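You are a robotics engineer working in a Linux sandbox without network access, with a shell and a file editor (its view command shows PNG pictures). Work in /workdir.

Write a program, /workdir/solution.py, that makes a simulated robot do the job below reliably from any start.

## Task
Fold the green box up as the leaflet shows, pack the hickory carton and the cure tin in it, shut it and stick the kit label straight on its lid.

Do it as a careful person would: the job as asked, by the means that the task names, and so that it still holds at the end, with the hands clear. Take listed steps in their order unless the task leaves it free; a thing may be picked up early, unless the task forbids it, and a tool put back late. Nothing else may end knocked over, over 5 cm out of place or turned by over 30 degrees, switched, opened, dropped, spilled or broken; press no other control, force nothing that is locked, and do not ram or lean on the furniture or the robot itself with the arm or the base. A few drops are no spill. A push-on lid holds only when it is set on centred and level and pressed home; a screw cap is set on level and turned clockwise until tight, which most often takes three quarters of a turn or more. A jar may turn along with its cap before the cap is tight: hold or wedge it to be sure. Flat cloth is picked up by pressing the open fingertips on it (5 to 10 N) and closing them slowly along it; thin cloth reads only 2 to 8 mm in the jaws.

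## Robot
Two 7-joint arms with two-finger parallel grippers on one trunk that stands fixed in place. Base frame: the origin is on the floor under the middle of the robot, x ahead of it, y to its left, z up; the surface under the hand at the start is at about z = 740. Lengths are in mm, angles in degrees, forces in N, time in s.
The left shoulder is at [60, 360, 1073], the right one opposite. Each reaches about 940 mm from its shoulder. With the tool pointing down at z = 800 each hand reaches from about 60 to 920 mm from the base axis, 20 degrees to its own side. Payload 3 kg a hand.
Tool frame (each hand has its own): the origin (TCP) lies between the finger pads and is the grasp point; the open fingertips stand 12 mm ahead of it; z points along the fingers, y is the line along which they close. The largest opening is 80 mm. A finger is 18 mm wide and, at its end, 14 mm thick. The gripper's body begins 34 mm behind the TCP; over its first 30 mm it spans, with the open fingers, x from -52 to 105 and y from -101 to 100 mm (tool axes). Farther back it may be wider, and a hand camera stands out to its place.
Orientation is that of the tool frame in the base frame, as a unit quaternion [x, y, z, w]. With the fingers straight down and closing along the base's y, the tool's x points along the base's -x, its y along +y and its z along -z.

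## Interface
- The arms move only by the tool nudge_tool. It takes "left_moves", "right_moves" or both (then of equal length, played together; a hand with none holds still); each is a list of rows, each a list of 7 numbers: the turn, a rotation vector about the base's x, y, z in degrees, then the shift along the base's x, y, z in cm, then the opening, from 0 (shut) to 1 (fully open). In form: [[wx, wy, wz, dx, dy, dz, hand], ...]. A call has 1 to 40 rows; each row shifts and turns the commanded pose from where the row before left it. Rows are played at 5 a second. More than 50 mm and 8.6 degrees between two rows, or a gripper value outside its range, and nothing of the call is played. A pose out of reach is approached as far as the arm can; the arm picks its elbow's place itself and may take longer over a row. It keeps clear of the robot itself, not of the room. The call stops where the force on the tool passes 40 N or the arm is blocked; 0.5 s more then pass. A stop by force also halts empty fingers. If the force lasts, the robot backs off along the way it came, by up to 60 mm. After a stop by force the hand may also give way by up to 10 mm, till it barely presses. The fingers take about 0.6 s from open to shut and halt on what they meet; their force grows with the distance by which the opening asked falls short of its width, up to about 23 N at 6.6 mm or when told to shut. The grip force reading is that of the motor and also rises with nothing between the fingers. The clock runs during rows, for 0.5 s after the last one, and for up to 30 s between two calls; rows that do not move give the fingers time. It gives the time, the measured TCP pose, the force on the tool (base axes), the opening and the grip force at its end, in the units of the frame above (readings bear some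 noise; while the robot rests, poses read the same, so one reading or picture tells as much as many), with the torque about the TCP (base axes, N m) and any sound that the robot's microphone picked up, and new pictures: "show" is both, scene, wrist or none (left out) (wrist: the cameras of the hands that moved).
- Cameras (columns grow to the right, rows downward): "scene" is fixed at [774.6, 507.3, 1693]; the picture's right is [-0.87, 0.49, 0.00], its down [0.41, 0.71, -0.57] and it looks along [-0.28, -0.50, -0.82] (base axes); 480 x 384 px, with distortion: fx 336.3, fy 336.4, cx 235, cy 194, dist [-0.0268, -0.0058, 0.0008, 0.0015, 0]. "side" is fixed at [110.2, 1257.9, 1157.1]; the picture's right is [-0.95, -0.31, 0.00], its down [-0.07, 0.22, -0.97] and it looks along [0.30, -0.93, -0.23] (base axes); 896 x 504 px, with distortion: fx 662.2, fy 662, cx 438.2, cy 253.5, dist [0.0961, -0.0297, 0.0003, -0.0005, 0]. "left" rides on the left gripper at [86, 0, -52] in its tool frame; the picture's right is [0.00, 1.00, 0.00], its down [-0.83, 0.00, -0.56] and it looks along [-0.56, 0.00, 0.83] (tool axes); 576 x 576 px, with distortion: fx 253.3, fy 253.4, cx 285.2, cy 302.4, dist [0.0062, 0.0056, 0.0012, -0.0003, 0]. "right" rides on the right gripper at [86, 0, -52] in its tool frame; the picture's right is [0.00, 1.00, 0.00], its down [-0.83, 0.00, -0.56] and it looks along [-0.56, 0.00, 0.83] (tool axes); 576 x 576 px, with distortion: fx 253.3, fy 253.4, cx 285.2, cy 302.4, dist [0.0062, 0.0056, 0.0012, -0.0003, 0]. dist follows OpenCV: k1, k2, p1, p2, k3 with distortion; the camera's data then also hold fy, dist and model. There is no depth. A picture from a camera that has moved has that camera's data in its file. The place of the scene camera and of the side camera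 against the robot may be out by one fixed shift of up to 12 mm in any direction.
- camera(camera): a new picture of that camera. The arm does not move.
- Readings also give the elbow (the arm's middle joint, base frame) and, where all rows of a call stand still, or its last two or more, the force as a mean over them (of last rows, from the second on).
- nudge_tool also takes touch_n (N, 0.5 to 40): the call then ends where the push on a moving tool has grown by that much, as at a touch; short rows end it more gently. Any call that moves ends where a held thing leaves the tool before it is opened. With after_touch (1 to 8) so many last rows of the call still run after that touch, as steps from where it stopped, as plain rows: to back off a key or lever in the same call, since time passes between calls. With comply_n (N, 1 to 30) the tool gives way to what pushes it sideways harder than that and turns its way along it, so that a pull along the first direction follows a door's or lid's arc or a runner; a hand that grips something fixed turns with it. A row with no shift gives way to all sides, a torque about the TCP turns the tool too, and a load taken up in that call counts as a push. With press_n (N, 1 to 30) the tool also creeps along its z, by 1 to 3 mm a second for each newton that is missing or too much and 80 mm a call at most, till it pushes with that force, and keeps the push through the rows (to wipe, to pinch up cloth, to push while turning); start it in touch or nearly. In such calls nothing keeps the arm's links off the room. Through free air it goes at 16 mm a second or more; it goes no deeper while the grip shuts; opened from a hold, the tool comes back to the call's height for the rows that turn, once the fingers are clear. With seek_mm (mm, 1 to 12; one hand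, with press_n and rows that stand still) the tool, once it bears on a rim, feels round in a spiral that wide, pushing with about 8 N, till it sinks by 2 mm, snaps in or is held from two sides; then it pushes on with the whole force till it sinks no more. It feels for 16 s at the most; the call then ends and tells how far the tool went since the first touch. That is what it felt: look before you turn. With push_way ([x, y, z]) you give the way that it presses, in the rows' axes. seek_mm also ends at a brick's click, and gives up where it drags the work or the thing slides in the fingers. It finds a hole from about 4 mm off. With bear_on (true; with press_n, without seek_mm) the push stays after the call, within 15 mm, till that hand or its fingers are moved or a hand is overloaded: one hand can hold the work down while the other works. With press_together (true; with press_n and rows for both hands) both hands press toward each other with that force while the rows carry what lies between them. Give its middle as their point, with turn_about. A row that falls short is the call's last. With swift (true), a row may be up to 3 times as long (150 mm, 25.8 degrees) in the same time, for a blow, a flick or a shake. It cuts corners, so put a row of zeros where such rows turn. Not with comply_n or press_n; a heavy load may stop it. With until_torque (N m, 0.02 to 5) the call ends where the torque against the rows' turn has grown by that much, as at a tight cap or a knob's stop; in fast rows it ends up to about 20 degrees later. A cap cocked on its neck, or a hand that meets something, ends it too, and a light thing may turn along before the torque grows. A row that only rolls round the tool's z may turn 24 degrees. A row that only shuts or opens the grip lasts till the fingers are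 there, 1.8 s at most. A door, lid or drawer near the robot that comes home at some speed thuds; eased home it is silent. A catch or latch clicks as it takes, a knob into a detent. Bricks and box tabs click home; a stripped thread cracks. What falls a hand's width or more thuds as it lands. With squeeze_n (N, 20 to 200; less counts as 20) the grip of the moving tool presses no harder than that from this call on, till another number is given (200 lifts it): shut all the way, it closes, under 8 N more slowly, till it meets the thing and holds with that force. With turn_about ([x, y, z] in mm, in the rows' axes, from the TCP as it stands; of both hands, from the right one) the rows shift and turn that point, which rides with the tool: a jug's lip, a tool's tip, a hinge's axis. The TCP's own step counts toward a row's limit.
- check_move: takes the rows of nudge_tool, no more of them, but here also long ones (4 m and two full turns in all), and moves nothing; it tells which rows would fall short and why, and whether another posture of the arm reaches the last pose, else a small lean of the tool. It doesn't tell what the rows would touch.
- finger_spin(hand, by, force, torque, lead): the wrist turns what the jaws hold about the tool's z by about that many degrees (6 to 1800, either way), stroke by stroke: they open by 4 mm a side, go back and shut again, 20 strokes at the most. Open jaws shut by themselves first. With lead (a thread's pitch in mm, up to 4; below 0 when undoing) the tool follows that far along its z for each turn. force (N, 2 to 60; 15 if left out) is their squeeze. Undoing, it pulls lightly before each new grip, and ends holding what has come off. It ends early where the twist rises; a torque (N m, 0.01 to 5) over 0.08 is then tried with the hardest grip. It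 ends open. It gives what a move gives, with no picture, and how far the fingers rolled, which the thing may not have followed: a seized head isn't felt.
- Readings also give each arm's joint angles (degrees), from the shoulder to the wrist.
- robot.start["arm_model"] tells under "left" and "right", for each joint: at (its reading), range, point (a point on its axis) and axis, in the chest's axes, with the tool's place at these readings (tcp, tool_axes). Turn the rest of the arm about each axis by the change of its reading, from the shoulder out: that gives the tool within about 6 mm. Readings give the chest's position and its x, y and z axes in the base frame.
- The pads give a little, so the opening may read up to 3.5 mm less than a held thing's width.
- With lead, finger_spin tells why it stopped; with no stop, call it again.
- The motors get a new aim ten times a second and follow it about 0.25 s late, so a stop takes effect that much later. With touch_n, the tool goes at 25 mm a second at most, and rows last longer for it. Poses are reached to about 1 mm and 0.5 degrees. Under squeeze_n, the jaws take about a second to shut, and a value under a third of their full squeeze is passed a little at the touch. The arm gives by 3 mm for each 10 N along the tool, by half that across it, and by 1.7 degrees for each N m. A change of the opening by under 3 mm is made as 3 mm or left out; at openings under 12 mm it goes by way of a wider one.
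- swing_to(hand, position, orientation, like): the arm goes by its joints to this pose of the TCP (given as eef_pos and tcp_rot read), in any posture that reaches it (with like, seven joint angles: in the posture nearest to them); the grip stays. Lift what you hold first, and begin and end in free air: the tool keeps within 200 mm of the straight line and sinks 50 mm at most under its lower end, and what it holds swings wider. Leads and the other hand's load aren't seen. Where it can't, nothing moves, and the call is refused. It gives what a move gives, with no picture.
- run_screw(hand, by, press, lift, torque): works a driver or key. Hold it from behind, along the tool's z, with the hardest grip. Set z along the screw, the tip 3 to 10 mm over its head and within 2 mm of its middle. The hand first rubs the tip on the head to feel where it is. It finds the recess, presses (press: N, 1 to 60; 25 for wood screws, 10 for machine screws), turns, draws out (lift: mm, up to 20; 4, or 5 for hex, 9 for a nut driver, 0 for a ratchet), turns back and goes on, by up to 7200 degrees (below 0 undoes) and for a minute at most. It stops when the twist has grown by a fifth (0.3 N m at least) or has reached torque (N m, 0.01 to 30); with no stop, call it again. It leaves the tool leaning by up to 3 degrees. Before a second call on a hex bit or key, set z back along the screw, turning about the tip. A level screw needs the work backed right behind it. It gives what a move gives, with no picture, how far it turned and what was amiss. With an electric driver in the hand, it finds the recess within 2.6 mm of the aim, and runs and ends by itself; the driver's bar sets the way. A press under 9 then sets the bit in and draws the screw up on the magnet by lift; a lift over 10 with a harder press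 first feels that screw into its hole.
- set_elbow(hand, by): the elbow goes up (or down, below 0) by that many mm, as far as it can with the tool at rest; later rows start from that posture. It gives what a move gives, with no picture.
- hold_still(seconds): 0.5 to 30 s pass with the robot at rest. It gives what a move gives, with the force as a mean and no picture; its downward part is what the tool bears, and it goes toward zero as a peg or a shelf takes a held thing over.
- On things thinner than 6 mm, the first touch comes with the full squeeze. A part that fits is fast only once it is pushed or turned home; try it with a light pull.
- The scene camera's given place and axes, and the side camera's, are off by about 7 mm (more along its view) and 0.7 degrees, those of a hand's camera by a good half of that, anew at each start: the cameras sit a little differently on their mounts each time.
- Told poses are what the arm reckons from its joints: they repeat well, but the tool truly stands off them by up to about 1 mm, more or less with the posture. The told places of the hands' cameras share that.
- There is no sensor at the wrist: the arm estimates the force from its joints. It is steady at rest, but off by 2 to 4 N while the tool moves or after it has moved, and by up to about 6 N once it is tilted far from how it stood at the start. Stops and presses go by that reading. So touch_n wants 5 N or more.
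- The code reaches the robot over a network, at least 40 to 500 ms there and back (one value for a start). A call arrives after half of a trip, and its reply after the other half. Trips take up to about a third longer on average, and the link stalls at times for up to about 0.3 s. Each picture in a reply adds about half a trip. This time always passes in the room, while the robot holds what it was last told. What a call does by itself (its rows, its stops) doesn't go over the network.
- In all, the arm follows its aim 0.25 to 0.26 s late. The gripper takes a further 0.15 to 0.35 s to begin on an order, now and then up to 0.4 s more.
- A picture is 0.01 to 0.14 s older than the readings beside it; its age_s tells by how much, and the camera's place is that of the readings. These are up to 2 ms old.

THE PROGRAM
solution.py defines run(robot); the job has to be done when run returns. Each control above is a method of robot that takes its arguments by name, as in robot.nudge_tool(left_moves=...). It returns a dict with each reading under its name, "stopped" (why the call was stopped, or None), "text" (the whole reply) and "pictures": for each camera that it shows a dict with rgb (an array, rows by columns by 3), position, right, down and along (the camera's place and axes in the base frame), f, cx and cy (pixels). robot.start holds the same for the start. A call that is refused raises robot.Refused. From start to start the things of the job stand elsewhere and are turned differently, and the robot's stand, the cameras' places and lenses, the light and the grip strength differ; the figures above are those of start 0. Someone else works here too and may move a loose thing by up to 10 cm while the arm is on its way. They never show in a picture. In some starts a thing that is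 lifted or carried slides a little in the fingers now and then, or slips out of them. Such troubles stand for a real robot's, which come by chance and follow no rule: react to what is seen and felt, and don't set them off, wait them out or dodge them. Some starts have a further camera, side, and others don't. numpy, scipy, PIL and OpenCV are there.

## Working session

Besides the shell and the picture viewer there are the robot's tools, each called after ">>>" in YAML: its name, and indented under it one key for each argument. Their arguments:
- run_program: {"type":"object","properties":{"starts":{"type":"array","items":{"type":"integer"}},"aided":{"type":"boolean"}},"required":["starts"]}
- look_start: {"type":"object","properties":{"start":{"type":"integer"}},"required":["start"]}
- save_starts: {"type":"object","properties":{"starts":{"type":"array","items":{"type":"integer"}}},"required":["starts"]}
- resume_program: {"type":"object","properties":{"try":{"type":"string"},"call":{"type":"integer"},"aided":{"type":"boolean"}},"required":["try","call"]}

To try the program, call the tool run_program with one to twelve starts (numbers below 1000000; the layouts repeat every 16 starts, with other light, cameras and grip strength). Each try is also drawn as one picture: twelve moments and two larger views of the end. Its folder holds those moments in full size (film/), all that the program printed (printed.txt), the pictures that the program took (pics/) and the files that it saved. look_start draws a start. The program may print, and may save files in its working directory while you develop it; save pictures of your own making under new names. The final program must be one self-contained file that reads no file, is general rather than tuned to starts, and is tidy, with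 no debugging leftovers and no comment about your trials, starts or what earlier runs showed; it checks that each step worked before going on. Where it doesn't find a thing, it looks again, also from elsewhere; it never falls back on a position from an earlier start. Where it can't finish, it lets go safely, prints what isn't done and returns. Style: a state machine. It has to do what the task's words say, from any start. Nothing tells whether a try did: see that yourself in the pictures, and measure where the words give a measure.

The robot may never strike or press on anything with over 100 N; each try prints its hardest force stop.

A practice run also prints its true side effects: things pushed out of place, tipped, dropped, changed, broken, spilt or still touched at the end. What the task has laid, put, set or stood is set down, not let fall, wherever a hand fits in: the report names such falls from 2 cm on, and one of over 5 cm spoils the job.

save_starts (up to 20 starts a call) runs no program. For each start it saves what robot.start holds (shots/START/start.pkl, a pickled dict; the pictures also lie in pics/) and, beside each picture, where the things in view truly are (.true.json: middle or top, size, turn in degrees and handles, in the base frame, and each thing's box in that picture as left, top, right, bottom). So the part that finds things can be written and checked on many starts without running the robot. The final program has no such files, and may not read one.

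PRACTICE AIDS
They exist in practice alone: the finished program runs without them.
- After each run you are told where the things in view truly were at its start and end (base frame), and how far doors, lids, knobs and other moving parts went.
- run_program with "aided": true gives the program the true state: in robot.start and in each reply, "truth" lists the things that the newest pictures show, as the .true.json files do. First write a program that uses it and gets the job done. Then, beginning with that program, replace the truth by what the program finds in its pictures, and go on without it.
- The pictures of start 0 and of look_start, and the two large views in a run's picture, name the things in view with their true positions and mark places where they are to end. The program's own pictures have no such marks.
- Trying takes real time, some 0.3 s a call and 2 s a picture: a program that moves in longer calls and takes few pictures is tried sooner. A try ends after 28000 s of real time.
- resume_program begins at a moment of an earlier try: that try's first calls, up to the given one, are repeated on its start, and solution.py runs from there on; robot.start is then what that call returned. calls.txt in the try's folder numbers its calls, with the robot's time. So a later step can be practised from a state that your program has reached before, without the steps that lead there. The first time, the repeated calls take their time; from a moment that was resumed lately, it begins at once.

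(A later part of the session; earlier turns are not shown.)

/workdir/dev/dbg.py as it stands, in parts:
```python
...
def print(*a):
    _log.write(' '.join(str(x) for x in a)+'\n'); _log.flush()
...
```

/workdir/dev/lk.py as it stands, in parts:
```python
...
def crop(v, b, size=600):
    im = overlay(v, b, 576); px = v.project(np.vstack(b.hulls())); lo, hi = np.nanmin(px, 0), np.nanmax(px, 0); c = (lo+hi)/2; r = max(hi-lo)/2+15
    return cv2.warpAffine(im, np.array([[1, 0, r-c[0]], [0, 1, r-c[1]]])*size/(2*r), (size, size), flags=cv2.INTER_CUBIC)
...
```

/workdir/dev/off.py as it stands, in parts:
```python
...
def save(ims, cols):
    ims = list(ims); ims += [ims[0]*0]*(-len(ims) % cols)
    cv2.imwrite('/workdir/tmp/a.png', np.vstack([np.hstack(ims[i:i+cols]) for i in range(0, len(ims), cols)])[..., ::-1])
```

```bash
cd /workdir && md5sum solution.py tmp/final_v2.py && ls runs/139_start1012/pics | grep '_right.png' | tr '\n' ' '
```

```text
abc2a89ac6533cd7ea3010e1211332d8  solution.py
abc2a89ac6533cd7ea3010e1211332d8  tmp/final_v2.py
000_right.png 001_right.png 002_right.png 004_right.png 059_right.png 068_right.png 079_right.png 111_right.png 143_right.png 171_right.png 194_right.png 222_right.png 235_right.png 252_right.png 271_right.png 288_right.png 305_right.png 342_right.png 370_right.png 385_right.png 395_right.png 409_right.png 424_right.png 433_right.png 447_right.png 466_right.png 486_right.png 487_right.png 496_right.png 510_right.png 533_right.png 
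```

>>> run_program:
  starts: [1016,1017,1018,1019,1020,1021,1022,1023]
  aided: false

```text
start 1016: the program ran to its end; ended at 785 s after 341 calls; force stops 2, the hardest at 40 N; side effects: none; picture: runs/140_start1016/film.png
truly, at the start (base frame, mm): green box middle [512.0, 53.0, 741.0], turned -118.0 degrees; hickory carton middle [766.0, 357.0, 750.0], turned 112.0 degrees; green box inside top [516.0, 51.0, 743.0], turned -118.0 degrees; cure tin middle [595.0, 391.0, 750.0], turned 48.0 degrees; kit label middle [685.0, -277.0, 815.0], turned -65.0 degrees; green box right outer wall middle [445.0, -71.0, 741.0], turned to 0.0 degrees (shut 90.0, open 0.0); green box right wall top middle [428.0, -103.0, 741.0], turned to 0.0 degrees (shut 90.0, open 0.0); green box right front ear middle [362.0, -20.0, 741.0], turned to -0.0 degrees (shut 90.0, open 0.0); green box right inner wall middle [411.0, -134.0, 741.0], turned to 0.0 degrees (shut 90.0, open 0.0); green box right back ear middle [534.0, -112.0, 741.0], turned to 0.0 degrees (shut 90.0, open 0.0); green box front wall middle [425.0, 100.0, 741.0], turned to 0.0 degrees (shut 90.0, open 0.0); green box left front ear middle [490.0, 218.0, 741.0], turned to -0.0 degrees (shut 90.0, open 0.0); green box left inner wall middle [613.0, 239.0, 741.0], turned to 0.0 degrees (shut 90.0, open 0.0); green box left wall top middle [596.0, 208.0, 741.0], turned to 0.0 degrees (shut 90.0, open 0.0); green box back wall middle [599.0, 6.0, 741.0], turned to -0.0 degrees (shut 90.0, open 0.0); green box left outer wall middle [579.0, 177.0, 741.0], turned to 0.0 degrees (shut 90.0, open 0.0)
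truly, at the end (base frame, mm): green box middle [498.0, 51.0, 741.0], turned -90.0 degrees; hickory carton middle [503.0, 9.0, 753.0], turned 178.0 degrees; green box inside top [502.0, 51.0, 743.0], turned -90.0 degrees; cure tin middle [502.0, 90.0, 753.0], turned 0.0 degrees; kit label middle [498.0, 32.0, 806.0], turned -90.0 degrees; green box right wall top middle [497.0, -55.0, 807.0], turned to 89.2 degrees (shut 90.0, open 0.0); green box left wall top middle [499.0, 156.0, 807.0], turned to 89.2 degrees (shut 90.0, open 0.0); green box right lid wing middle [498.0, -47.0, 780.0], turned to 89.5 degrees (shut 90.0, open 0.0); green box right outer wall middle [497.0, -58.0, 774.0], turned to 89.6 degrees (shut 90.0, open 0.0); green box left lid wing middle [499.0, 147.0, 780.0], turned to 91.8 degrees (shut 90.0, open 0.0); green box left outer wall middle [499.0, 159.0, 774.0], turned to 89.6 degrees (shut 90.0, open 0.0); green box right inner wall middle [497.0, -51.0, 775.0], turned to 90.2 degrees (shut 90.0, open 0.0); green box right back ear middle [534.0, -55.0, 772.0], turned to 89.6 degrees (shut 90.0, open 0.0); green box left inner wall middle [499.0, 152.0, 775.0], turned to 90.1 degrees (shut 90.0, open 0.0); green box left back ear middle [535.0, 155.0, 772.0], turned to 89.6 degrees (shut 90.0, open 0.0); green box right front ear middle [461.0, -54.0, 773.0], turned to 89.6 degrees (shut 90.0, open 0.0)
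truly, parts that move: green box right outer wall turns from 90 (shut) to 0 (open) degrees: 0 at the start, 0 to 91.9 on the way, 89.6 at the end; green box right wall top turns from 90 (shut) to 0 (open) degrees: 0 at the start, 0 to 89.2 on the way, 89.2 at the end; green box right front ear turns from 90 (shut) to 0 (open) degrees: -0 at the start, -47.4 to 159.3 on the way, 89.6 at the end; green box right inner wall turns from 90 (shut) to 0 (open) degrees: 0 at the start, 0 to 111.3 on the way, 90.2 at the end; green box right back ear turns from 90 (shut) to 0 (open) degrees: 0 at the start, -2.3 to 164.3 on the way, 89.6 at the end; green box front wall turns from 90 (shut) to 0 (open) degrees: 0 at the start, 0 to 152.2 on the way, 89.4 at the end; green box left front ear turns from 90 (shut) to 0 (open) degrees: -0 at the start, -47.4 to 159.5 on the way, 89.6 at the end; green box left inner wall turns from 90 (shut) to 0 (open) degrees: 0 at the start, 0 to 107.7 on the way, 90.1 at the end

start 1017: the program ran to its end; ended at 855 s after 362 calls; force stops 0; side effects: none; picture: runs/140_start1017/film.png
truly, at the start (base frame, mm): green box middle [527.0, -30.0, 742.0], turned -64.0 degrees; hickory carton middle [655.0, 326.0, 750.0], turned -121.0 degrees; green box inside top [531.0, -29.0, 743.0], turned -64.0 degrees; cure tin middle [513.0, 360.0, 750.0], turned 60.0 degrees; kit label middle [452.0, -319.0, 815.0], turned -111.0 degrees; green box right outer wall middle [589.0, -157.0, 742.0], turned to 0.0 degrees (shut 90.0, open 0.0); green box right front ear middle [499.0, -195.0, 742.0], turned to -0.0 degrees (shut 90.0, open 0.0); green box right wall top middle [605.0, -189.0, 742.0], turned to -0.0 degrees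 (shut 90.0, open 0.0); green box right inner wall middle [621.0, -221.0, 742.0], turned to -0.0 degrees (shut 90.0, open 0.0); green box front wall middle [438.0, -74.0, 742.0], turned to -0.0 degrees (shut 90.0, open 0.0); label feeder middle [477.0, -328.0, 777.0], turned -111.0 degrees; green box right back ear middle [674.0, -108.0, 742.0], turned to -0.0 degrees (shut 90.0, open 0.0); green box back wall middle [616.0, 13.0, 742.0], turned to 0.0 degrees (shut 90.0, open 0.0); green box left back ear middle [555.0, 134.0, 742.0], turned to -0.0 degrees (shut 90.0, open 0.0); green box left inner wall middle [433.0, 160.0, 742.0], turned to -0.0 degrees (shut 90.0, open 0.0); green box left wall top middle [449.0, 128.0, 742.0], turned to -0.0 degrees (shut 90.0, open 0.0)
truly, at the end (base frame, mm): green box middle [498.0, 50.0, 741.0], turned -91.0 degrees; hickory carton middle [503.0, 8.0, 753.0], turned 179.0 degrees; green box inside top [502.0, 50.0, 743.0], turned -91.0 degrees; cure tin middle [501.0, 89.0, 753.0], turned -1.0 degrees; kit label middle [498.0, 32.0, 806.0], turned -91.0 degrees; green box left wall top middle [499.0, 155.0, 807.0], turned to 89.8 degrees (shut 90.0, open 0.0); green box right wall top middle [497.0, -55.0, 807.0], turned to 88.7 degrees (shut 90.0, open 0.0); label feeder middle [477.0, -328.0, 777.0], turned -111.0 degrees; green box left lid wing middle [500.0, 147.0, 780.0], turned to 90.3 degrees (shut 90.0, open 0.0); green box right lid wing middle [498.0, -47.0, 780.0], turned to 89.1 degrees (shut 90.0, open 0.0); green box left outer wall middle [499.0, 159.0, 774.0], turned to 89.6 degrees (shut 90.0, open 0.0); green box right outer wall middle [497.0, -58.0, 774.0], turned to 89.6 degrees (shut 90.0, open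 0.0); green box left inner wall middle [499.0, 152.0, 775.0], turned to 89.6 degrees (shut 90.0, open 0.0); green box right inner wall middle [497.0, -51.0, 775.0], turned to 90.6 degrees (shut 90.0, open 0.0); green box right back ear middle [533.0, -55.0, 772.0], turned to 89.6 degrees (shut 90.0, open 0.0); green box left back ear middle [536.0, 155.0, 772.0], turned to 89.6 degrees (shut 90.0, open 0.0)
truly, parts that move: green box right outer wall turns from 90 (shut) to 0 (open) degrees: 0 at the start, 0 to 90.9 on the way, 89.6 at the end; green box right front ear turns from 90 (shut) to 0 (open) degrees: -0 at the start, -49.2 to 158.6 on the way, 89.6 at the end; green box right wall top turns from 90 (shut) to 0 (open) degrees: -0 at the start, -0.1 to 91.4 on the way, 88.7 at the end; green box right inner wall turns from 90 (shut) to 0 (open) degrees: -0 at the start, -0 to 108.4 on the way, 90.6 at the end; green box front wall turns from 90 (shut) to 0 (open) degrees: -0 at the start, -0 to 152.9 on the way, 89.4 at the end; green box right back ear turns from 90 (shut) to 0 (open) degrees: -0 at the start, -2.3 to 163.5 on the way, 89.6 at the end; green box back wall turns from 90 (shut) to 0 (open) degrees: 0 at the start, 0 to 91.2 on the way, 90.6 at the end; green box left back ear turns from 90 (shut) to 0 (open) degrees: -0 at the start, -1.3 to 164 on the way, 89.6 at the end

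start 1018: the program ran to its end; ended at 839 s after 347 calls; force stops 0; side effects: none; picture: runs/140_start1018/film.png
truly, at the start (base frame, mm): green box middle [510.0, -61.0, 741.0], turned -108.0 degrees; hickory carton middle [703.0, 317.0, 750.0], turned -80.0 degrees; green box inside top [513.0, -62.0, 743.0], turned -108.0 degrees; cure tin middle [487.0, 320.0, 750.0], turned 86.0 degrees; kit label middle [633.0, -425.0, 815.0], turned -74.0 degrees; green box right wall top middle [455.0, -230.0, 741.0], turned to 0.0 degrees (shut 90.0, open 0.0); green box right inner wall middle [445.0, -263.0, 741.0], turned to 0.0 degrees (shut 90.0, open 0.0); green box right outer wall middle [466.0, -195.0, 741.0], turned to 0.0 degrees (shut 90.0, open 0.0); green box right back ear middle [561.0, -220.0, 741.0], turned to 0.0 degrees (shut 90.0, open 0.0); green box right front ear middle [375.0, -160.0, 741.0], turned to -0.0 degrees (shut 90.0, open 0.0); green box left inner wall middle [575.0, 141.0, 741.0], turned to 0.0 degrees (shut 90.0, open 0.0); green box left wall top middle [564.0, 107.0, 741.0], turned to 0.0 degrees (shut 90.0, open 0.0); green box right lid wing middle [661.0, -237.0, 741.0], turned to 0.0 degrees (shut 90.0, open 0.0); green box back wall middle [604.0, -92.0, 741.0], turned to -0.0 degrees (shut 90.0, open 0.0); green box front wall middle [416.0, -31.0, 741.0], turned to 0.0 degrees (shut 90.0, open 0.0); green box left outer wall middle [553.0, 73.0, 741.0], turned to 0.0 degrees (shut 90.0, open 0.0)
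truly, at the end (base frame, mm): green box middle [497.0, 51.0, 741.0], turned -90.0 degrees; hickory carton middle [504.0, 8.0, 753.0], turned 0.0 degrees; green box inside top [501.0, 51.0, 743.0], turned -90.0 degrees; cure tin middle [501.0, 91.0, 753.0], turned 0.0 degrees; kit label middle [497.0, 32.0, 806.0], turned -90.0 degrees; green box right wall top middle [497.0, -55.0, 807.0], turned to 89.4 degrees (shut 90.0, open 0.0); green box left wall top middle [498.0, 156.0, 807.0], turned to 90.0 degrees (shut 90.0, open 0.0); green box right lid wing middle [498.0, -46.0, 780.0], turned to 91.9 degrees (shut 90.0, open 0.0); green box right outer wall middle [497.0, -58.0, 774.0], turned to 89.6 degrees (shut 90.0, open 0.0); green box left lid wing middle [498.0, 147.0, 780.0], turned to 91.7 degrees (shut 90.0, open 0.0); green box left outer wall middle [498.0, 159.0, 774.0], turned to 89.6 degrees (shut 90.0, open 0.0); green box right inner wall middle [497.0, -51.0, 775.0], turned to 89.9 degrees (shut 90.0, open 0.0); green box right back ear middle [533.0, -54.0, 772.0], turned to 89.6 degrees (shut 90.0, open 0.0); green box left inner wall middle [498.0, 152.0, 774.0], turned to 89.4 degrees (shut 90.0, open 0.0); green box left back ear middle [534.0, 156.0, 772.0], turned to 89.6 degrees (shut 90.0, open 0.0); green box right front ear middle [460.0, -54.0, 773.0], turned to 89.6 degrees (shut 90.0, open 0.0)
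truly, parts that move: green box right wall top turns from 90 (shut) to 0 (open) degrees: 0 at the start, -0.1 to 89.5 on the way, 89.4 at the end; green box right inner wall turns from 90 (shut) to 0 (open) degrees: 0 at the start, 0 to 111 on the way, 89.9 at the end; green box right outer wall turns from 90 (shut) to 0 (open) degrees: 0 at the start, 0 to 91.1 on the way, 89.6 at the end; green box right back ear turns from 90 (shut) to 0 (open) degrees: 0 at the start, -2.2 to 161.8 on the way, 89.6 at the end; green box right front ear turns from 90 (shut) to 0 (open) degrees: -0 at the start, -49.9 to 159.4 on the way, 89.6 at the end; green box left inner wall turns from 90 (shut) to 0 (open) degrees: 0 at the start, 0 to 106.3 on the way, 89.4 at the end; green box left wall top turns from 90 (shut) to 0 (open) degrees: 0 at the start, 0 to 99.4 on the way, 90 at the end; green box right lid wing turns from 90 (shut) to 0 (open) degrees: 0 at the start, 0 to 166 on the way, 91.9 at the end

start 1019: the program ran to its end; ended at 936 s after 405 calls; force stops 1, the hardest at 40 N; side effects: none; picture: runs/140_start1019/film.png
truly, at the start (base frame, mm): green box middle [464.0, -94.0, 741.0], turned -114.0 degrees; hickory carton middle [402.0, 269.0, 750.0], turned 119.0 degrees; green box inside top [467.0, -95.0, 743.0], turned -114.0 degrees; cure tin middle [523.0, 375.0, 750.0], turned -172.0 degrees; kit label middle [451.0, -462.0, 815.0], turned -85.0 degrees; green box left inner wall middle [551.0, 100.0, 741.0], turned to 0.0 degrees (shut 90.0, open 0.0); green box left wall top middle [536.0, 68.0, 741.0], turned to 0.0 degrees (shut 90.0, open 0.0); green box left outer wall middle [522.0, 35.0, 741.0], turned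 to 0.0 degrees (shut 90.0, open 0.0); green box right lid wing middle [594.0, -285.0, 741.0], turned to 0.0 degrees (shut 90.0, open 0.0); green box left front ear middle [430.0, 70.0, 741.0], turned to -0.0 degrees (shut 90.0, open 0.0); green box lid middle [643.0, -174.0, 741.0], turned to -0.0 degrees (shut 90.0, open 0.0); green box tuck flap middle [728.0, -213.0, 741.0], turned to -0.0 degrees (shut 90.0, open 0.0); green box left back ear middle [608.0, -11.0, 741.0], turned to 0.0 degrees (shut 90.0, open 0.0); green box right back ear middle [497.0, -257.0, 741.0], turned to 0.0 degrees (shut 90.0, open 0.0); green box back wall middle [554.0, -134.0, 741.0], turned to -0.0 degrees (shut 90.0, open 0.0); label feeder middle [477.0, -459.0, 777.0], turned -85.0 degrees
truly, at the end (base frame, mm): green box middle [499.0, 49.0, 741.0], turned -91.0 degrees; hickory carton middle [502.0, 9.0, 753.0], turned 179.0 degrees; green box inside top [503.0, 49.0, 743.0], turned -91.0 degrees; cure tin middle [502.0, 91.0, 753.0], turned 179.0 degrees; kit label middle [499.0, 31.0, 806.0], turned -90.0 degrees; green box right wall top middle [498.0, -56.0, 807.0], turned to 88.2 degrees (shut 90.0, open 0.0); green box left wall top middle [500.0, 154.0, 807.0], turned to 89.9 degrees (shut 90.0, open 0.0); green box right lid wing middle [498.0, -48.0, 780.0], turned to 90.2 degrees (shut 90.0, open 0.0); green box right outer wall middle [498.0, -59.0, 774.0], turned to 89.6 degrees (shut 90.0, open 0.0); green box left lid wing middle [500.0, 146.0, 780.0], turned to 89.8 degrees (shut 90.0, open 0.0); green box left outer wall middle [500.0, 158.0, 774.0], turned to 89.6 degrees (shut 90.0, open 0.0); green box right inner wall middle [498.0, -52.0, 775.0],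 turned to 91.1 degrees (shut 90.0, open 0.0); green box right back ear middle [534.0, -56.0, 772.0], turned to 89.6 degrees (shut 90.0, open 0.0); green box left inner wall middle [500.0, 150.0, 775.0], turned to 89.5 degrees (shut 90.0, open 0.0); green box left back ear middle [536.0, 154.0, 772.0], turned to 89.6 degrees (shut 90.0, open 0.0); green box left front ear middle [463.0, 155.0, 773.0], turned to 89.6 degrees (shut 90.0, open 0.0)
truly, parts that move: green box left inner wall turns from 90 (shut) to 0 (open) degrees: 0 at the start, 0 to 100.5 on the way, 89.5 at the end; green box left wall top turns from 90 (shut) to 0 (open) degrees: 0 at the start, 0 to 99.4 on the way, 89.9 at the end; green box left outer wall turns from 90 (shut) to 0 (open) degrees: 0 at the start, 0 to 90.4 on the way, 89.6 at the end; green box right lid wing turns from 90 (shut) to 0 (open) degrees: 0 at the start, 0 to 166.2 on the way, 90.2 at the end; green box left front ear turns from 90 (shut) to 0 (open) degrees: -0 at the start, -53.2 to 159.2 on the way, 89.6 at the end; green box lid turns from 90 (shut) to 0 (open) degrees: -0 at the start, -67.3 to 91.5 on the way, 91.5 at the end; green box tuck flap turns from 90 (shut) to 0 (open) degrees: -0 at the start, -0.6 to 113.5 on the way, 88.1 at the end; green box left back ear turns from 90 (shut) to 0 (open) degrees: 0 at the start, -1.3 to 157.9 on the way, 89.6 at the end
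raise_front: the front wall was not felt to come up
raise_front: the front wall was not felt to come up

start 1020: the program ran to its end; ended at 893 s after 357 calls; force stops 1, the hardest at 40 N; side effects: none; picture: runs/140_start1020/film.png
truly, at the start (base frame, mm): green box middle [722.0, 80.0, 742.0], turned 70.0 degrees; hickory carton middle [672.0, 467.0, 750.0], turned 157.0 degrees; green box inside top [719.0, 81.0, 743.0], turned 70.0 degrees; cure tin middle [503.0, 338.0, 750.0], turned 119.0 degrees; kit label middle [699.0, -276.0, 815.0], turned -54.0 degrees; green box right lid wing middle [578.0, 262.0, 742.0], turned to -0.0 degrees (shut 90.0, open 0.0); green box right back ear middle [677.0, 240.0, 742.0], turned to -0.0 degrees (shut 90.0, open 0.0); green box lid middle [538.0, 147.0, 742.0], turned to -0.0 degrees (shut 90.0, open 0.0); green box tuck flap middle [450.0, 179.0, 742.0], turned to 0.0 degrees (shut 90.0, open 0.0); green box back wall middle [629.0, 114.0, 742.0], turned to -0.0 degrees (shut 90.0, open 0.0); green box right wall top middle [783.0, 246.0, 742.0], turned to -0.0 degrees (shut 90.0, open 0.0); green box right outer wall middle [771.0, 213.0, 742.0], turned to 0.0 degrees (shut 90.0, open 0.0); green box right inner wall middle [795.0, 279.0, 742.0], turned to -0.0 degrees (shut 90.0, open 0.0); green box left lid wing middle [495.0, 34.0, 742.0], turned to -0.0 degrees (shut 90.0, open 0.0); green box left back ear middle [584.0, -13.0, 742.0], turned to -0.0 degrees (shut 90.0, open 0.0); green box right front ear middle [860.0, 173.0, 742.0], turned to -0.0 degrees (shut 90.0, open 0.0)
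truly, at the end (base frame, mm): green box middle [519.0, 53.0, 741.0], turned -91.0 degrees; hickory carton middle [522.0, 12.0, 753.0], turned -180.0 degrees; green box inside top [523.0, 53.0, 743.0], turned -91.0 degrees; cure tin middle [520.0, 94.0, 753.0], turned 179.0 degrees; kit label middle [520.0, 34.0, 806.0], turned -91.0 degrees; green box left wall top middle [521.0, 159.0, 807.0], turned to 90.0 degrees (shut 90.0, open 0.0); green box right wall top middle [518.0, -52.0, 807.0], turned to 89.2 degrees (shut 90.0, open 0.0); green box left lid wing middle [521.0, 150.0, 780.0], turned to 91.9 degrees (shut 90.0, open 0.0); green box left outer wall middle [521.0, 162.0, 774.0], turned to 89.6 degrees (shut 90.0, open 0.0); green box right lid wing middle [519.0, -44.0, 780.0], turned to 89.8 degrees (shut 90.0, open 0.0); green box right outer wall middle [518.0, -55.0, 774.0], turned to 89.6 degrees (shut 90.0, open 0.0); green box left inner wall middle [521.0, 155.0, 774.0], turned to 89.4 degrees (shut 90.0, open 0.0); green box left back ear middle [557.0, 158.0, 772.0], turned to 89.6 degrees (shut 90.0, open 0.0); green box right inner wall middle [518.0, -48.0, 775.0], turned to 90.2 degrees (shut 90.0, open 0.0); green box right back ear middle [554.0, -52.0, 772.0], turned to 89.6 degrees (shut 90.0, open 0.0); green box left front ear middle [484.0, 159.0, 773.0], turned to 89.6 degrees (shut 90.0, open 0.0)
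truly, parts that move: green box right lid wing turns from 90 (shut) to 0 (open) degrees: -0 at the start, -0 to 163.7 on the way, 89.8 at the end; green box right back ear turns from 90 (shut) to 0 (open) degrees: -0 at the start, -2.3 to 164.7 on the way, 89.6 at the end; green box lid turns from 90 (shut) to 0 (open) degrees: -0 at the start, -67.1 to 91.5 on the way, 91.5 at the end; green box tuck flap turns from 90 (shut) to 0 (open) degrees: 0 at the start, -1.4 to 116.9 on the way, 88.1 at the end; green box back wall turns from 90 (shut) to 0 (open) degrees: -0 at the start, -0 to 91.2 on the way, 90.6 at the end; green box right wall top turns from 90 (shut) to 0 (open) degrees: -0 at the start, -0.1 to 92.3 on the way, 89.2 at the end; green box right outer wall turns from 90 (shut) to 0 (open) degrees: 0 at the start, 0 to 91 on the way, 89.6 at the end; green box right inner wall turns from 90 (shut) to 0 (open) degrees: -0 at the start, -0 to 110 on the way, 90.2 at the end

start 1021: the program ran to its end; ended at 854 s after 347 calls; force stops 0; side effects: none; picture: runs/140_start1021/film.png
truly, at the start (base frame, mm): green box middle [557.0, 100.0, 741.0], turned -84.0 degrees; hickory carton middle [721.0, 413.0, 750.0], turned -80.0 degrees; green box inside top [561.0, 101.0, 743.0], turned -84.0 degrees; cure tin middle [501.0, 439.0, 750.0], turned 119.0 degrees; kit label middle [673.0, -256.0, 815.0], turned -63.0 degrees; green box left inner wall middle [534.0, 311.0, 741.0], turned to 0.0 degrees (shut 90.0, open 0.0); green box left wall top middle [538.0, 276.0, 741.0], turned to 0.0 degrees (shut 90.0, open 0.0); green box left outer wall middle [542.0, 240.0, 741.0], turned to 0.0 degrees (shut 90.0, open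 0.0); green box left back ear middle [640.0, 245.0, 741.0], turned to 0.0 degrees (shut 90.0, open 0.0); green box left front ear middle [446.0, 224.0, 741.0], turned to -0.0 degrees (shut 90.0, open 0.0); green box right back ear middle [669.0, -23.0, 741.0], turned to 0.0 degrees (shut 90.0, open 0.0); green box left lid wing middle [741.0, 243.0, 741.0], turned to 0.0 degrees (shut 90.0, open 0.0); green box right outer wall middle [573.0, -40.0, 741.0], turned to 0.0 degrees (shut 90.0, open 0.0); green box right wall top middle [577.0, -75.0, 741.0], turned to 0.0 degrees (shut 90.0, open 0.0); green box right lid wing middle [767.0, 1.0, 741.0], turned to 0.0 degrees (shut 90.0, open 0.0); green box right inner wall middle [581.0, -111.0, 741.0], turned to 0.0 degrees (shut 90.0, open 0.0)
truly, at the end (base frame, mm): green box middle [501.0, 63.0, 741.0], turned -89.0 degrees; hickory carton middle [504.0, 20.0, 753.0], turned 1.0 degrees; green box inside top [505.0, 63.0, 743.0], turned -89.0 degrees; cure tin middle [502.0, 104.0, 753.0], turned -179.0 degrees; kit label middle [502.0, 44.0, 806.0], turned -89.0 degrees; green box right wall top middle [502.0, -42.0, 807.0], turned to 89.4 degrees (shut 90.0, open 0.0); green box left wall top middle [500.0, 168.0, 807.0], turned to 89.3 degrees (shut 90.0, open 0.0); green box right lid wing middle [503.0, -34.0, 780.0], turned to 90.9 degrees (shut 90.0, open 0.0); green box right outer wall middle [502.0, -46.0, 774.0], turned to 89.6 degrees (shut 90.0, open 0.0); green box left outer wall middle [500.0, 171.0, 774.0], turned to 89.6 degrees (shut 90.0, open 0.0); green box left lid wing middle [501.0, 158.0, 780.0], turned to 93.4 degrees (shut 90.0, open 0.0); green box right inner wall middle [502.0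, -39.0, 775.0], turned to 89.9 degrees (shut 90.0, open 0.0); green box right back ear middle [538.0, -42.0, 772.0], turned to 89.6 degrees (shut 90.0, open 0.0); green box left inner wall middle [500.0, 164.0, 775.0], turned to 90.1 degrees (shut 90.0, open 0.0); green box left back ear middle [536.0, 168.0, 772.0], turned to 89.6 degrees (shut 90.0, open 0.0); green box right front ear middle [465.0, -43.0, 773.0], turned to 89.6 degrees (shut 90.0, open 0.0)
truly, parts that move: green box left inner wall turns from 90 (shut) to 0 (open) degrees: 0 at the start, 0 to 109.7 on the way, 90.1 at the end; green box left wall top turns from 90 (shut) to 0 (open) degrees: 0 at the start, 0 to 99.5 on the way, 89.3 at the end; green box left outer wall turns from 90 (shut) to 0 (open) degrees: 0 at the start, 0 to 90.4 on the way, 89.6 at the end; green box left back ear turns from 90 (shut) to 0 (open) degrees: 0 at the start, -1.3 to 160.9 on the way, 89.6 at the end; green box left front ear turns from 90 (shut) to 0 (open) degrees: -0 at the start, -54.9 to 160.2 on the way, 89.6 at the end; green box right back ear turns from 90 (shut) to 0 (open) degrees: 0 at the start, -2.3 to 162.3 on the way, 89.6 at the end; green box left lid wing turns from 90 (shut) to 0 (open) degrees: 0 at the start, 0 to 171.7 on the way, 93.4 at the end; green box right outer wall turns from 90 (shut) to 0 (open) degrees: 0 at the start, 0 to 90.4 on the way, 89.6 at the end

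start 1022: the program ran to its end; ended at 939 s after 387 calls; force stops 1, the hardest at 40 N; side effects: none; picture: runs/140_start1022/film.png
truly, at the start (base frame, mm): green box middle [633.0, 55.0, 742.0], turned 105.0 degrees; hickory carton middle [707.0, 598.0, 750.0], turned 52.0 degrees; green box inside top [629.0, 54.0, 743.0], turned 105.0 degrees; cure tin middle [571.0, 352.0, 750.0], turned -81.0 degrees; kit label middle [566.0, -254.0, 815.0], turned -58.0 degrees; green box left lid wing middle [472.0, -113.0, 742.0], turned to -0.0 degrees (shut 90.0, open 0.0); label feeder middle [589.0, -240.0, 777.0], turned -58.0 degrees; green box left back ear middle [573.0, -100.0, 742.0], turned to -0.0 degrees (shut 90.0, open 0.0); green box lid middle [443.0, 5.0, 742.0], turned to -0.0 degrees (shut 90.0, open 0.0); green box back wall middle [537.0, 30.0, 742.0], turned to -0.0 degrees (shut 90.0, open 0.0); green box left outer wall middle [669.0, -82.0, 742.0], turned to 0.0 degrees (shut 90.0, open 0.0); green box left wall top middle [678.0, -116.0, 742.0], turned to -0.0 degrees (shut 90.0, open 0.0); green box left inner wall middle [687.0, -150.0, 742.0], turned to -0.0 degrees (shut 90.0, open 0.0); green box tuck flap middle [352.0, -19.0, 741.0], turned to 0.0 degrees (shut 90.0, open 0.0); green box right inner wall middle [579.0, 260.0, 742.0], turned to -0.0 degrees (shut 90.0, open 0.0); green box left front ear middle [762.0, -51.0, 742.0], turned to -0.0 degrees (shut 90.0, open 0.0)
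truly, at the end (base frame, mm): green box middle [499.0, 75.0, 741.0], turned -91.0 degrees; hickory carton middle [503.0, 35.0, 753.0], turned 0.0 degrees; green box inside top [503.0, 75.0, 743.0], turned -91.0 degrees; cure tin middle [503.0, 118.0, 753.0], turned 0.0 degrees; kit label middle [499.0, 57.0, 806.0], turned -91.0 degrees; green box right wall top middle [497.0, -30.0, 807.0], turned to 89.4 degrees (shut 90.0, open 0.0); green box left wall top middle [501.0, 180.0, 807.0], turned to 89.4 degrees (shut 90.0, open 0.0); label feeder middle [589.0, -240.0, 777.0], turned -58.0 degrees; green box right lid wing middle [498.0, -22.0, 780.0], turned to 90.8 degrees (shut 90.0, open 0.0); green box right outer wall middle [497.0, -34.0, 774.0], turned to 89.6 degrees (shut 90.0, open 0.0); green box right back ear middle [534.0, -31.0, 772.0], turned to 89.6 degrees (shut 90.0, open 0.0); green box right inner wall middle [497.0, -26.0, 775.0], turned to 89.9 degrees (shut 90.0, open 0.0); green box left lid wing middle [501.0, 172.0, 780.0], turned to 90.2 degrees (shut 90.0, open 0.0); green box left outer wall middle [501.0, 183.0, 774.0], turned to 89.6 degrees (shut 90.0, open 0.0); green box left inner wall middle [501.0, 176.0, 775.0], turned to 90.0 degrees (shut 90.0, open 0.0); green box right front ear middle [461.0, -30.0, 773.0], turned to 89.6 degrees (shut 90.0, open 0.0)
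truly, parts that move: green box left lid wing turns from 90 (shut) to 0 (open) degrees: -0 at the start, -0 to 167.2 on the way, 90.2 at the end; green box left back ear turns from 90 (shut) to 0 (open) degrees: -0 at the start, -1.2 to 157.4 on the way, 89.6 at the end; green box lid turns from 90 (shut) to 0 (open) degrees: -0 at the start, -68.5 to 91.5 on the way, 91.5 at the end; green box back wall turns from 90 (shut) to 0 (open) degrees: -0 at the start, -0 to 91.2 on the way, 90.6 at the end; green box left outer wall turns from 90 (shut) to 0 (open) degrees: 0 at the start, 0 to 90.3 on the way, 89.6 at the end; green box left wall top turns from 90 (shut) to 0 (open) degrees: -0 at the start, -0 to 99.4 on the way, 89.4 at the end; green box left inner wall turns from 90 (shut) to 0 (open) degrees: -0 at the start, -0 to 112.5 on the way, 90 at the end; green box tuck flap turns from 90 (shut) to 0 (open) degrees: 0 at the start, -1.3 to 116.2 on the way, 88.1 at the end
raise_front: the front wall was not felt to come up

start 1023: the program ran to its end; ended at 943 s after 379 calls; force stops 2, the hardest at 40 N; side effects: none; picture: runs/140_start1023/film.png
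truly, at the start (base frame, mm): green box middle [512.0, -95.0, 742.0], turned 81.0 degrees; hickory carton middle [476.0, 314.0, 750.0], turned -141.0 degrees; green box inside top [508.0, -95.0, 743.0], turned 81.0 degrees; cure tin middle [389.0, 196.0, 750.0], turned -91.0 degrees; kit label middle [573.0, -451.0, 815.0], turned -89.0 degrees; green box right inner wall middle [547.0, 114.0, 742.0], turned to -0.0 degrees (shut 90.0, open 0.0); green box right wall top middle [541.0, 79.0, 742.0], turned to -0.0 degrees (shut 90.0, open 0.0); green box right outer wall middle [535.0, 44.0, 742.0], turned to -0.0 degrees (shut 90.0, open 0.0); green box right back ear middle [438.0, 54.0, 742.0], turned to -0.0 degrees (shut 90.0, open 0.0); green box left wall top middle [483.0, -270.0, 742.0], turned to -0.0 degrees (shut 90.0, open 0.0); green box left outer wall middle [489.0, -235.0, 742.0], turned to 0.0 degrees (shut 90.0, open 0.0); green box left inner wall middle [478.0, -305.0, 742.0], turned to -0.0 degrees (shut 90.0, open 0.0); green box left front ear middle [587.0, -244.0, 742.0], turned to -0.0 degrees (shut 90.0, open 0.0); green box left back ear middle [394.0, -213.0, 742.0], turned to -0.0 degrees (shut 90.0, open 0.0); label feeder middle [599.0, -450.0, 777.0], turned -89.0 degrees; green box right front ear middle [631.0, 22.0, 742.0], turned to -0.0 degrees (shut 90.0, open 0.0)
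truly, at the end (base frame, mm): green box middle [500.0, 49.0, 741.0], turned -91.0 degrees; hickory carton middle [504.0, 8.0, 753.0], turned 180.0 degrees; green box inside top [504.0, 49.0, 743.0], turned -91.0 degrees; cure tin middle [502.0, 90.0, 753.0], turned -1.0 degrees; kit label middle [500.0, 32.0, 806.0], turned -91.0 degrees; green box right wall top middle [499.0, -56.0, 807.0], turned to 88.9 degrees (shut 90.0, open 0.0); green box left wall top middle [501.0, 154.0, 807.0], turned to 89.5 degrees (shut 90.0, open 0.0); green box right lid wing middle [499.0, -47.0, 780.0], turned to 91.0 degrees (shut 90.0, open 0.0); green box right outer wall middle [499.0, -59.0, 774.0], turned to 89.6 degrees (shut 90.0, open 0.0); green box left lid wing middle [501.0, 146.0, 780.0], turned to 91.0 degrees (shut 90.0, open 0.0); green box left outer wall middle [501.0, 158.0, 774.0], turned to 89.6 degrees (shut 90.0, open 0.0); green box right inner wall middle [499.0, -52.0, 775.0], turned to 90.5 degrees (shut 90.0, open 0.0); green box right back ear middle [535.0, -56.0, 772.0], turned to 89.6 degrees (shut 90.0, open 0.0); green box left inner wall middle [501.0, 151.0, 775.0], turned to 89.9 degrees (shut 90.0, open 0.0); green box left back ear middle [537.0, 154.0, 772.0], turned to 89.6 degrees (shut 90.0, open 0.0); green box right front ear middle [462.0, -56.0, 773.0], turned to 89.6 degrees (shut 90.0, open 0.0)
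truly, parts that move: green box right inner wall turns from 90 (shut) to 0 (open) degrees: -0 at the start, -0 to 109.9 on the way, 90.5 at the end; green box right wall top turns from 90 (shut) to 0 (open) degrees: -0 at the start, -0.1 to 88.9 on the way, 88.9 at the end; green box right outer wall turns from 90 (shut) to 0 (open) degrees: -0 at the start, -0 to 91.4 on the way, 89.6 at the end; green box right back ear turns from 90 (shut) to 0 (open) degrees: -0 at the start, -2.3 to 161.7 on the way, 89.6 at the end; green box left wall top turns from 90 (shut) to 0 (open) degrees: -0 at the start, -0 to 99.3 on the way, 89.5 at the end; green box left outer wall turns from 90 (shut) to 0 (open) degrees: 0 at the start, 0 to 90.4 on the way, 89.6 at the end; green box left inner wall turns from 90 (shut) to 0 (open) degrees: -0 at the start, -0 to 107 on the way, 89.9 at the end; green box left front ear turns from 90 (shut) to 0 (open) degrees: -0 at the start, -52.9 to 158 on the way, 89.6 at the end
raise_front: the front wall was not felt to come up
```

```bash
cd /workdir && python3 - <<'EOF'
import glob
from PIL import Image, ImageDraw
runs=sorted(glob.glob('runs/139_*')+glob.glob('runs/140_*'))
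tiles=[(r[-4:], Image.open(sorted(glob.glob(r+'/pics/*_right.png'))[-1]).convert('RGB').crop((178,150,398,370))) for r in runs]
tiles+=[('1012 #'+n, Image.open(f'runs/139_start1012/pics/{n}_right.png').convert('RGB').crop((108,80,468,440))) for n in ('111','143','171','194')]
W=Image.new('RGB',(5*240,4*240))
for k,(t,im) in enumerate(tiles):
    im=im.resize((240,240),Image.LANCZOS); ImageDraw.Draw(im).text((3,3),t,fill=(255,255,0))
    W.paste(im,((k%4)*240,(k//4)*240) if k<16 else (960,(k-16)*240))
W.save('tmp/a.png')
EOF
for r in runs/139_* runs/140_*; do cmp -s $r/solution.py solution.py || echo "differs: $r"; done; cat runs/139_*/printed.txt runs/140_*/printed.txt | sed -E 's/stopped in row [0-9]+ //; s/ \(the readings.*//; s/; the commanded.*//' | sort | uniq -c; grep -l "left the tool" runs/139_*/printed.txt runs/140_*/printed.txt; grep -l "not felt" runs/139_*/printed.txt runs/140_*/printed.txt
```

```text
      2 clear_table: (left hand): the held thing left the tool
      1 clear_table: the left hand has met something
      2 pack: (left hand): the held thing left the tool
      1 place_blank: (left hand): the force on the tool passed its limit at 40 N
      7 raise_front: the front wall was not felt to come up
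runs/139_start1012/printed.txt
runs/139_start1015/printed.txt
runs/139_start1012/printed.txt
runs/140_start1019/printed.txt
runs/140_start1022/printed.txt
runs/140_start1023/printed.txt
```

View /workdir/tmp/a.png

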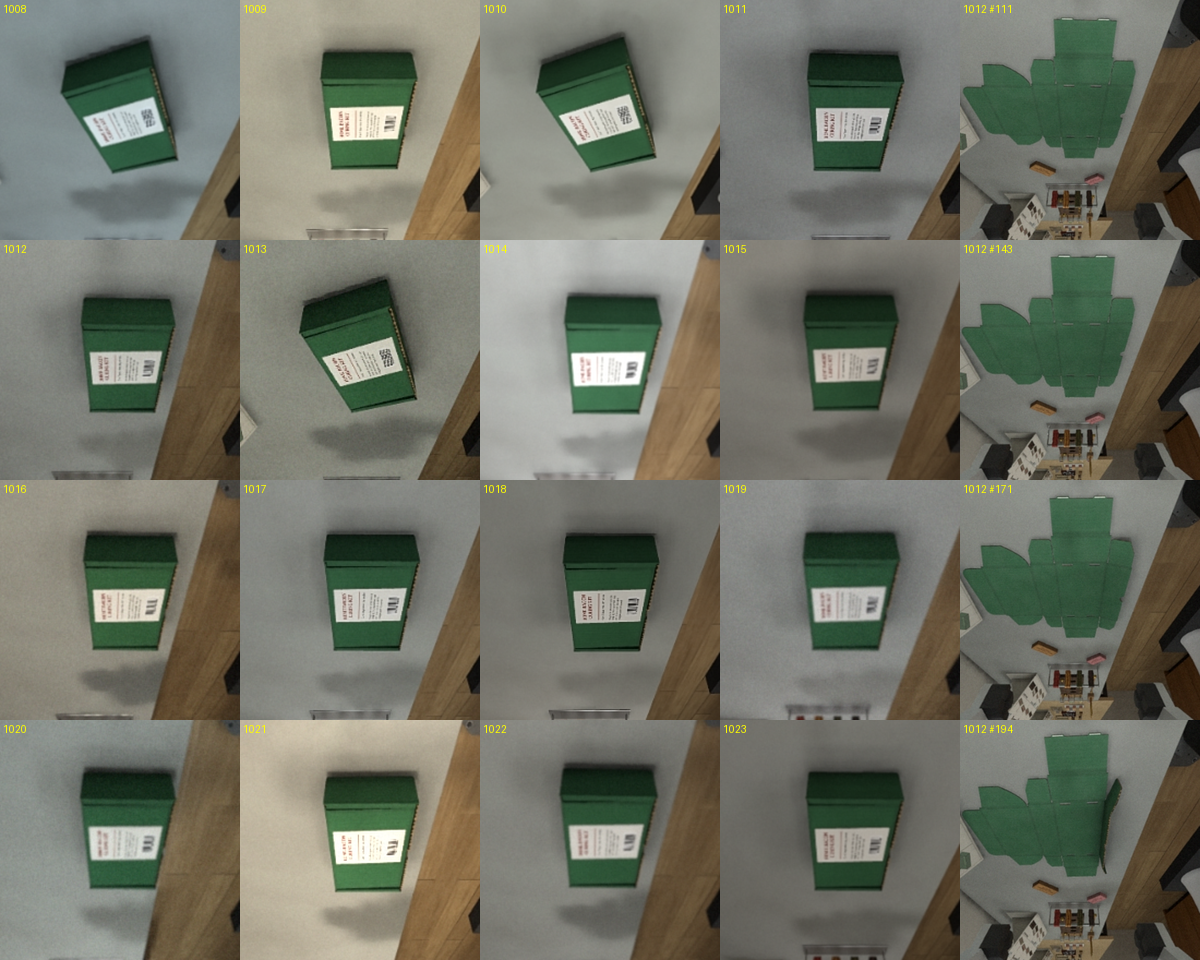

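```bash
cd /workdir && md5sum solution.py tmp/final_v2.py && wc -l solution.py && python -c "import ast;ast.parse(open('solution.py').read());print('parses')" && grep -nE "open\(|np\.load|pickle|imread|imwrite|\"truth\"|'truth'" solution.py | head
```

```text
abc2a89ac6533cd7ea3010e1211332d8  solution.py
abc2a89ac6533cd7ea3010e1211332d8  tmp/final_v2.py
2107 solution.py
parses
```

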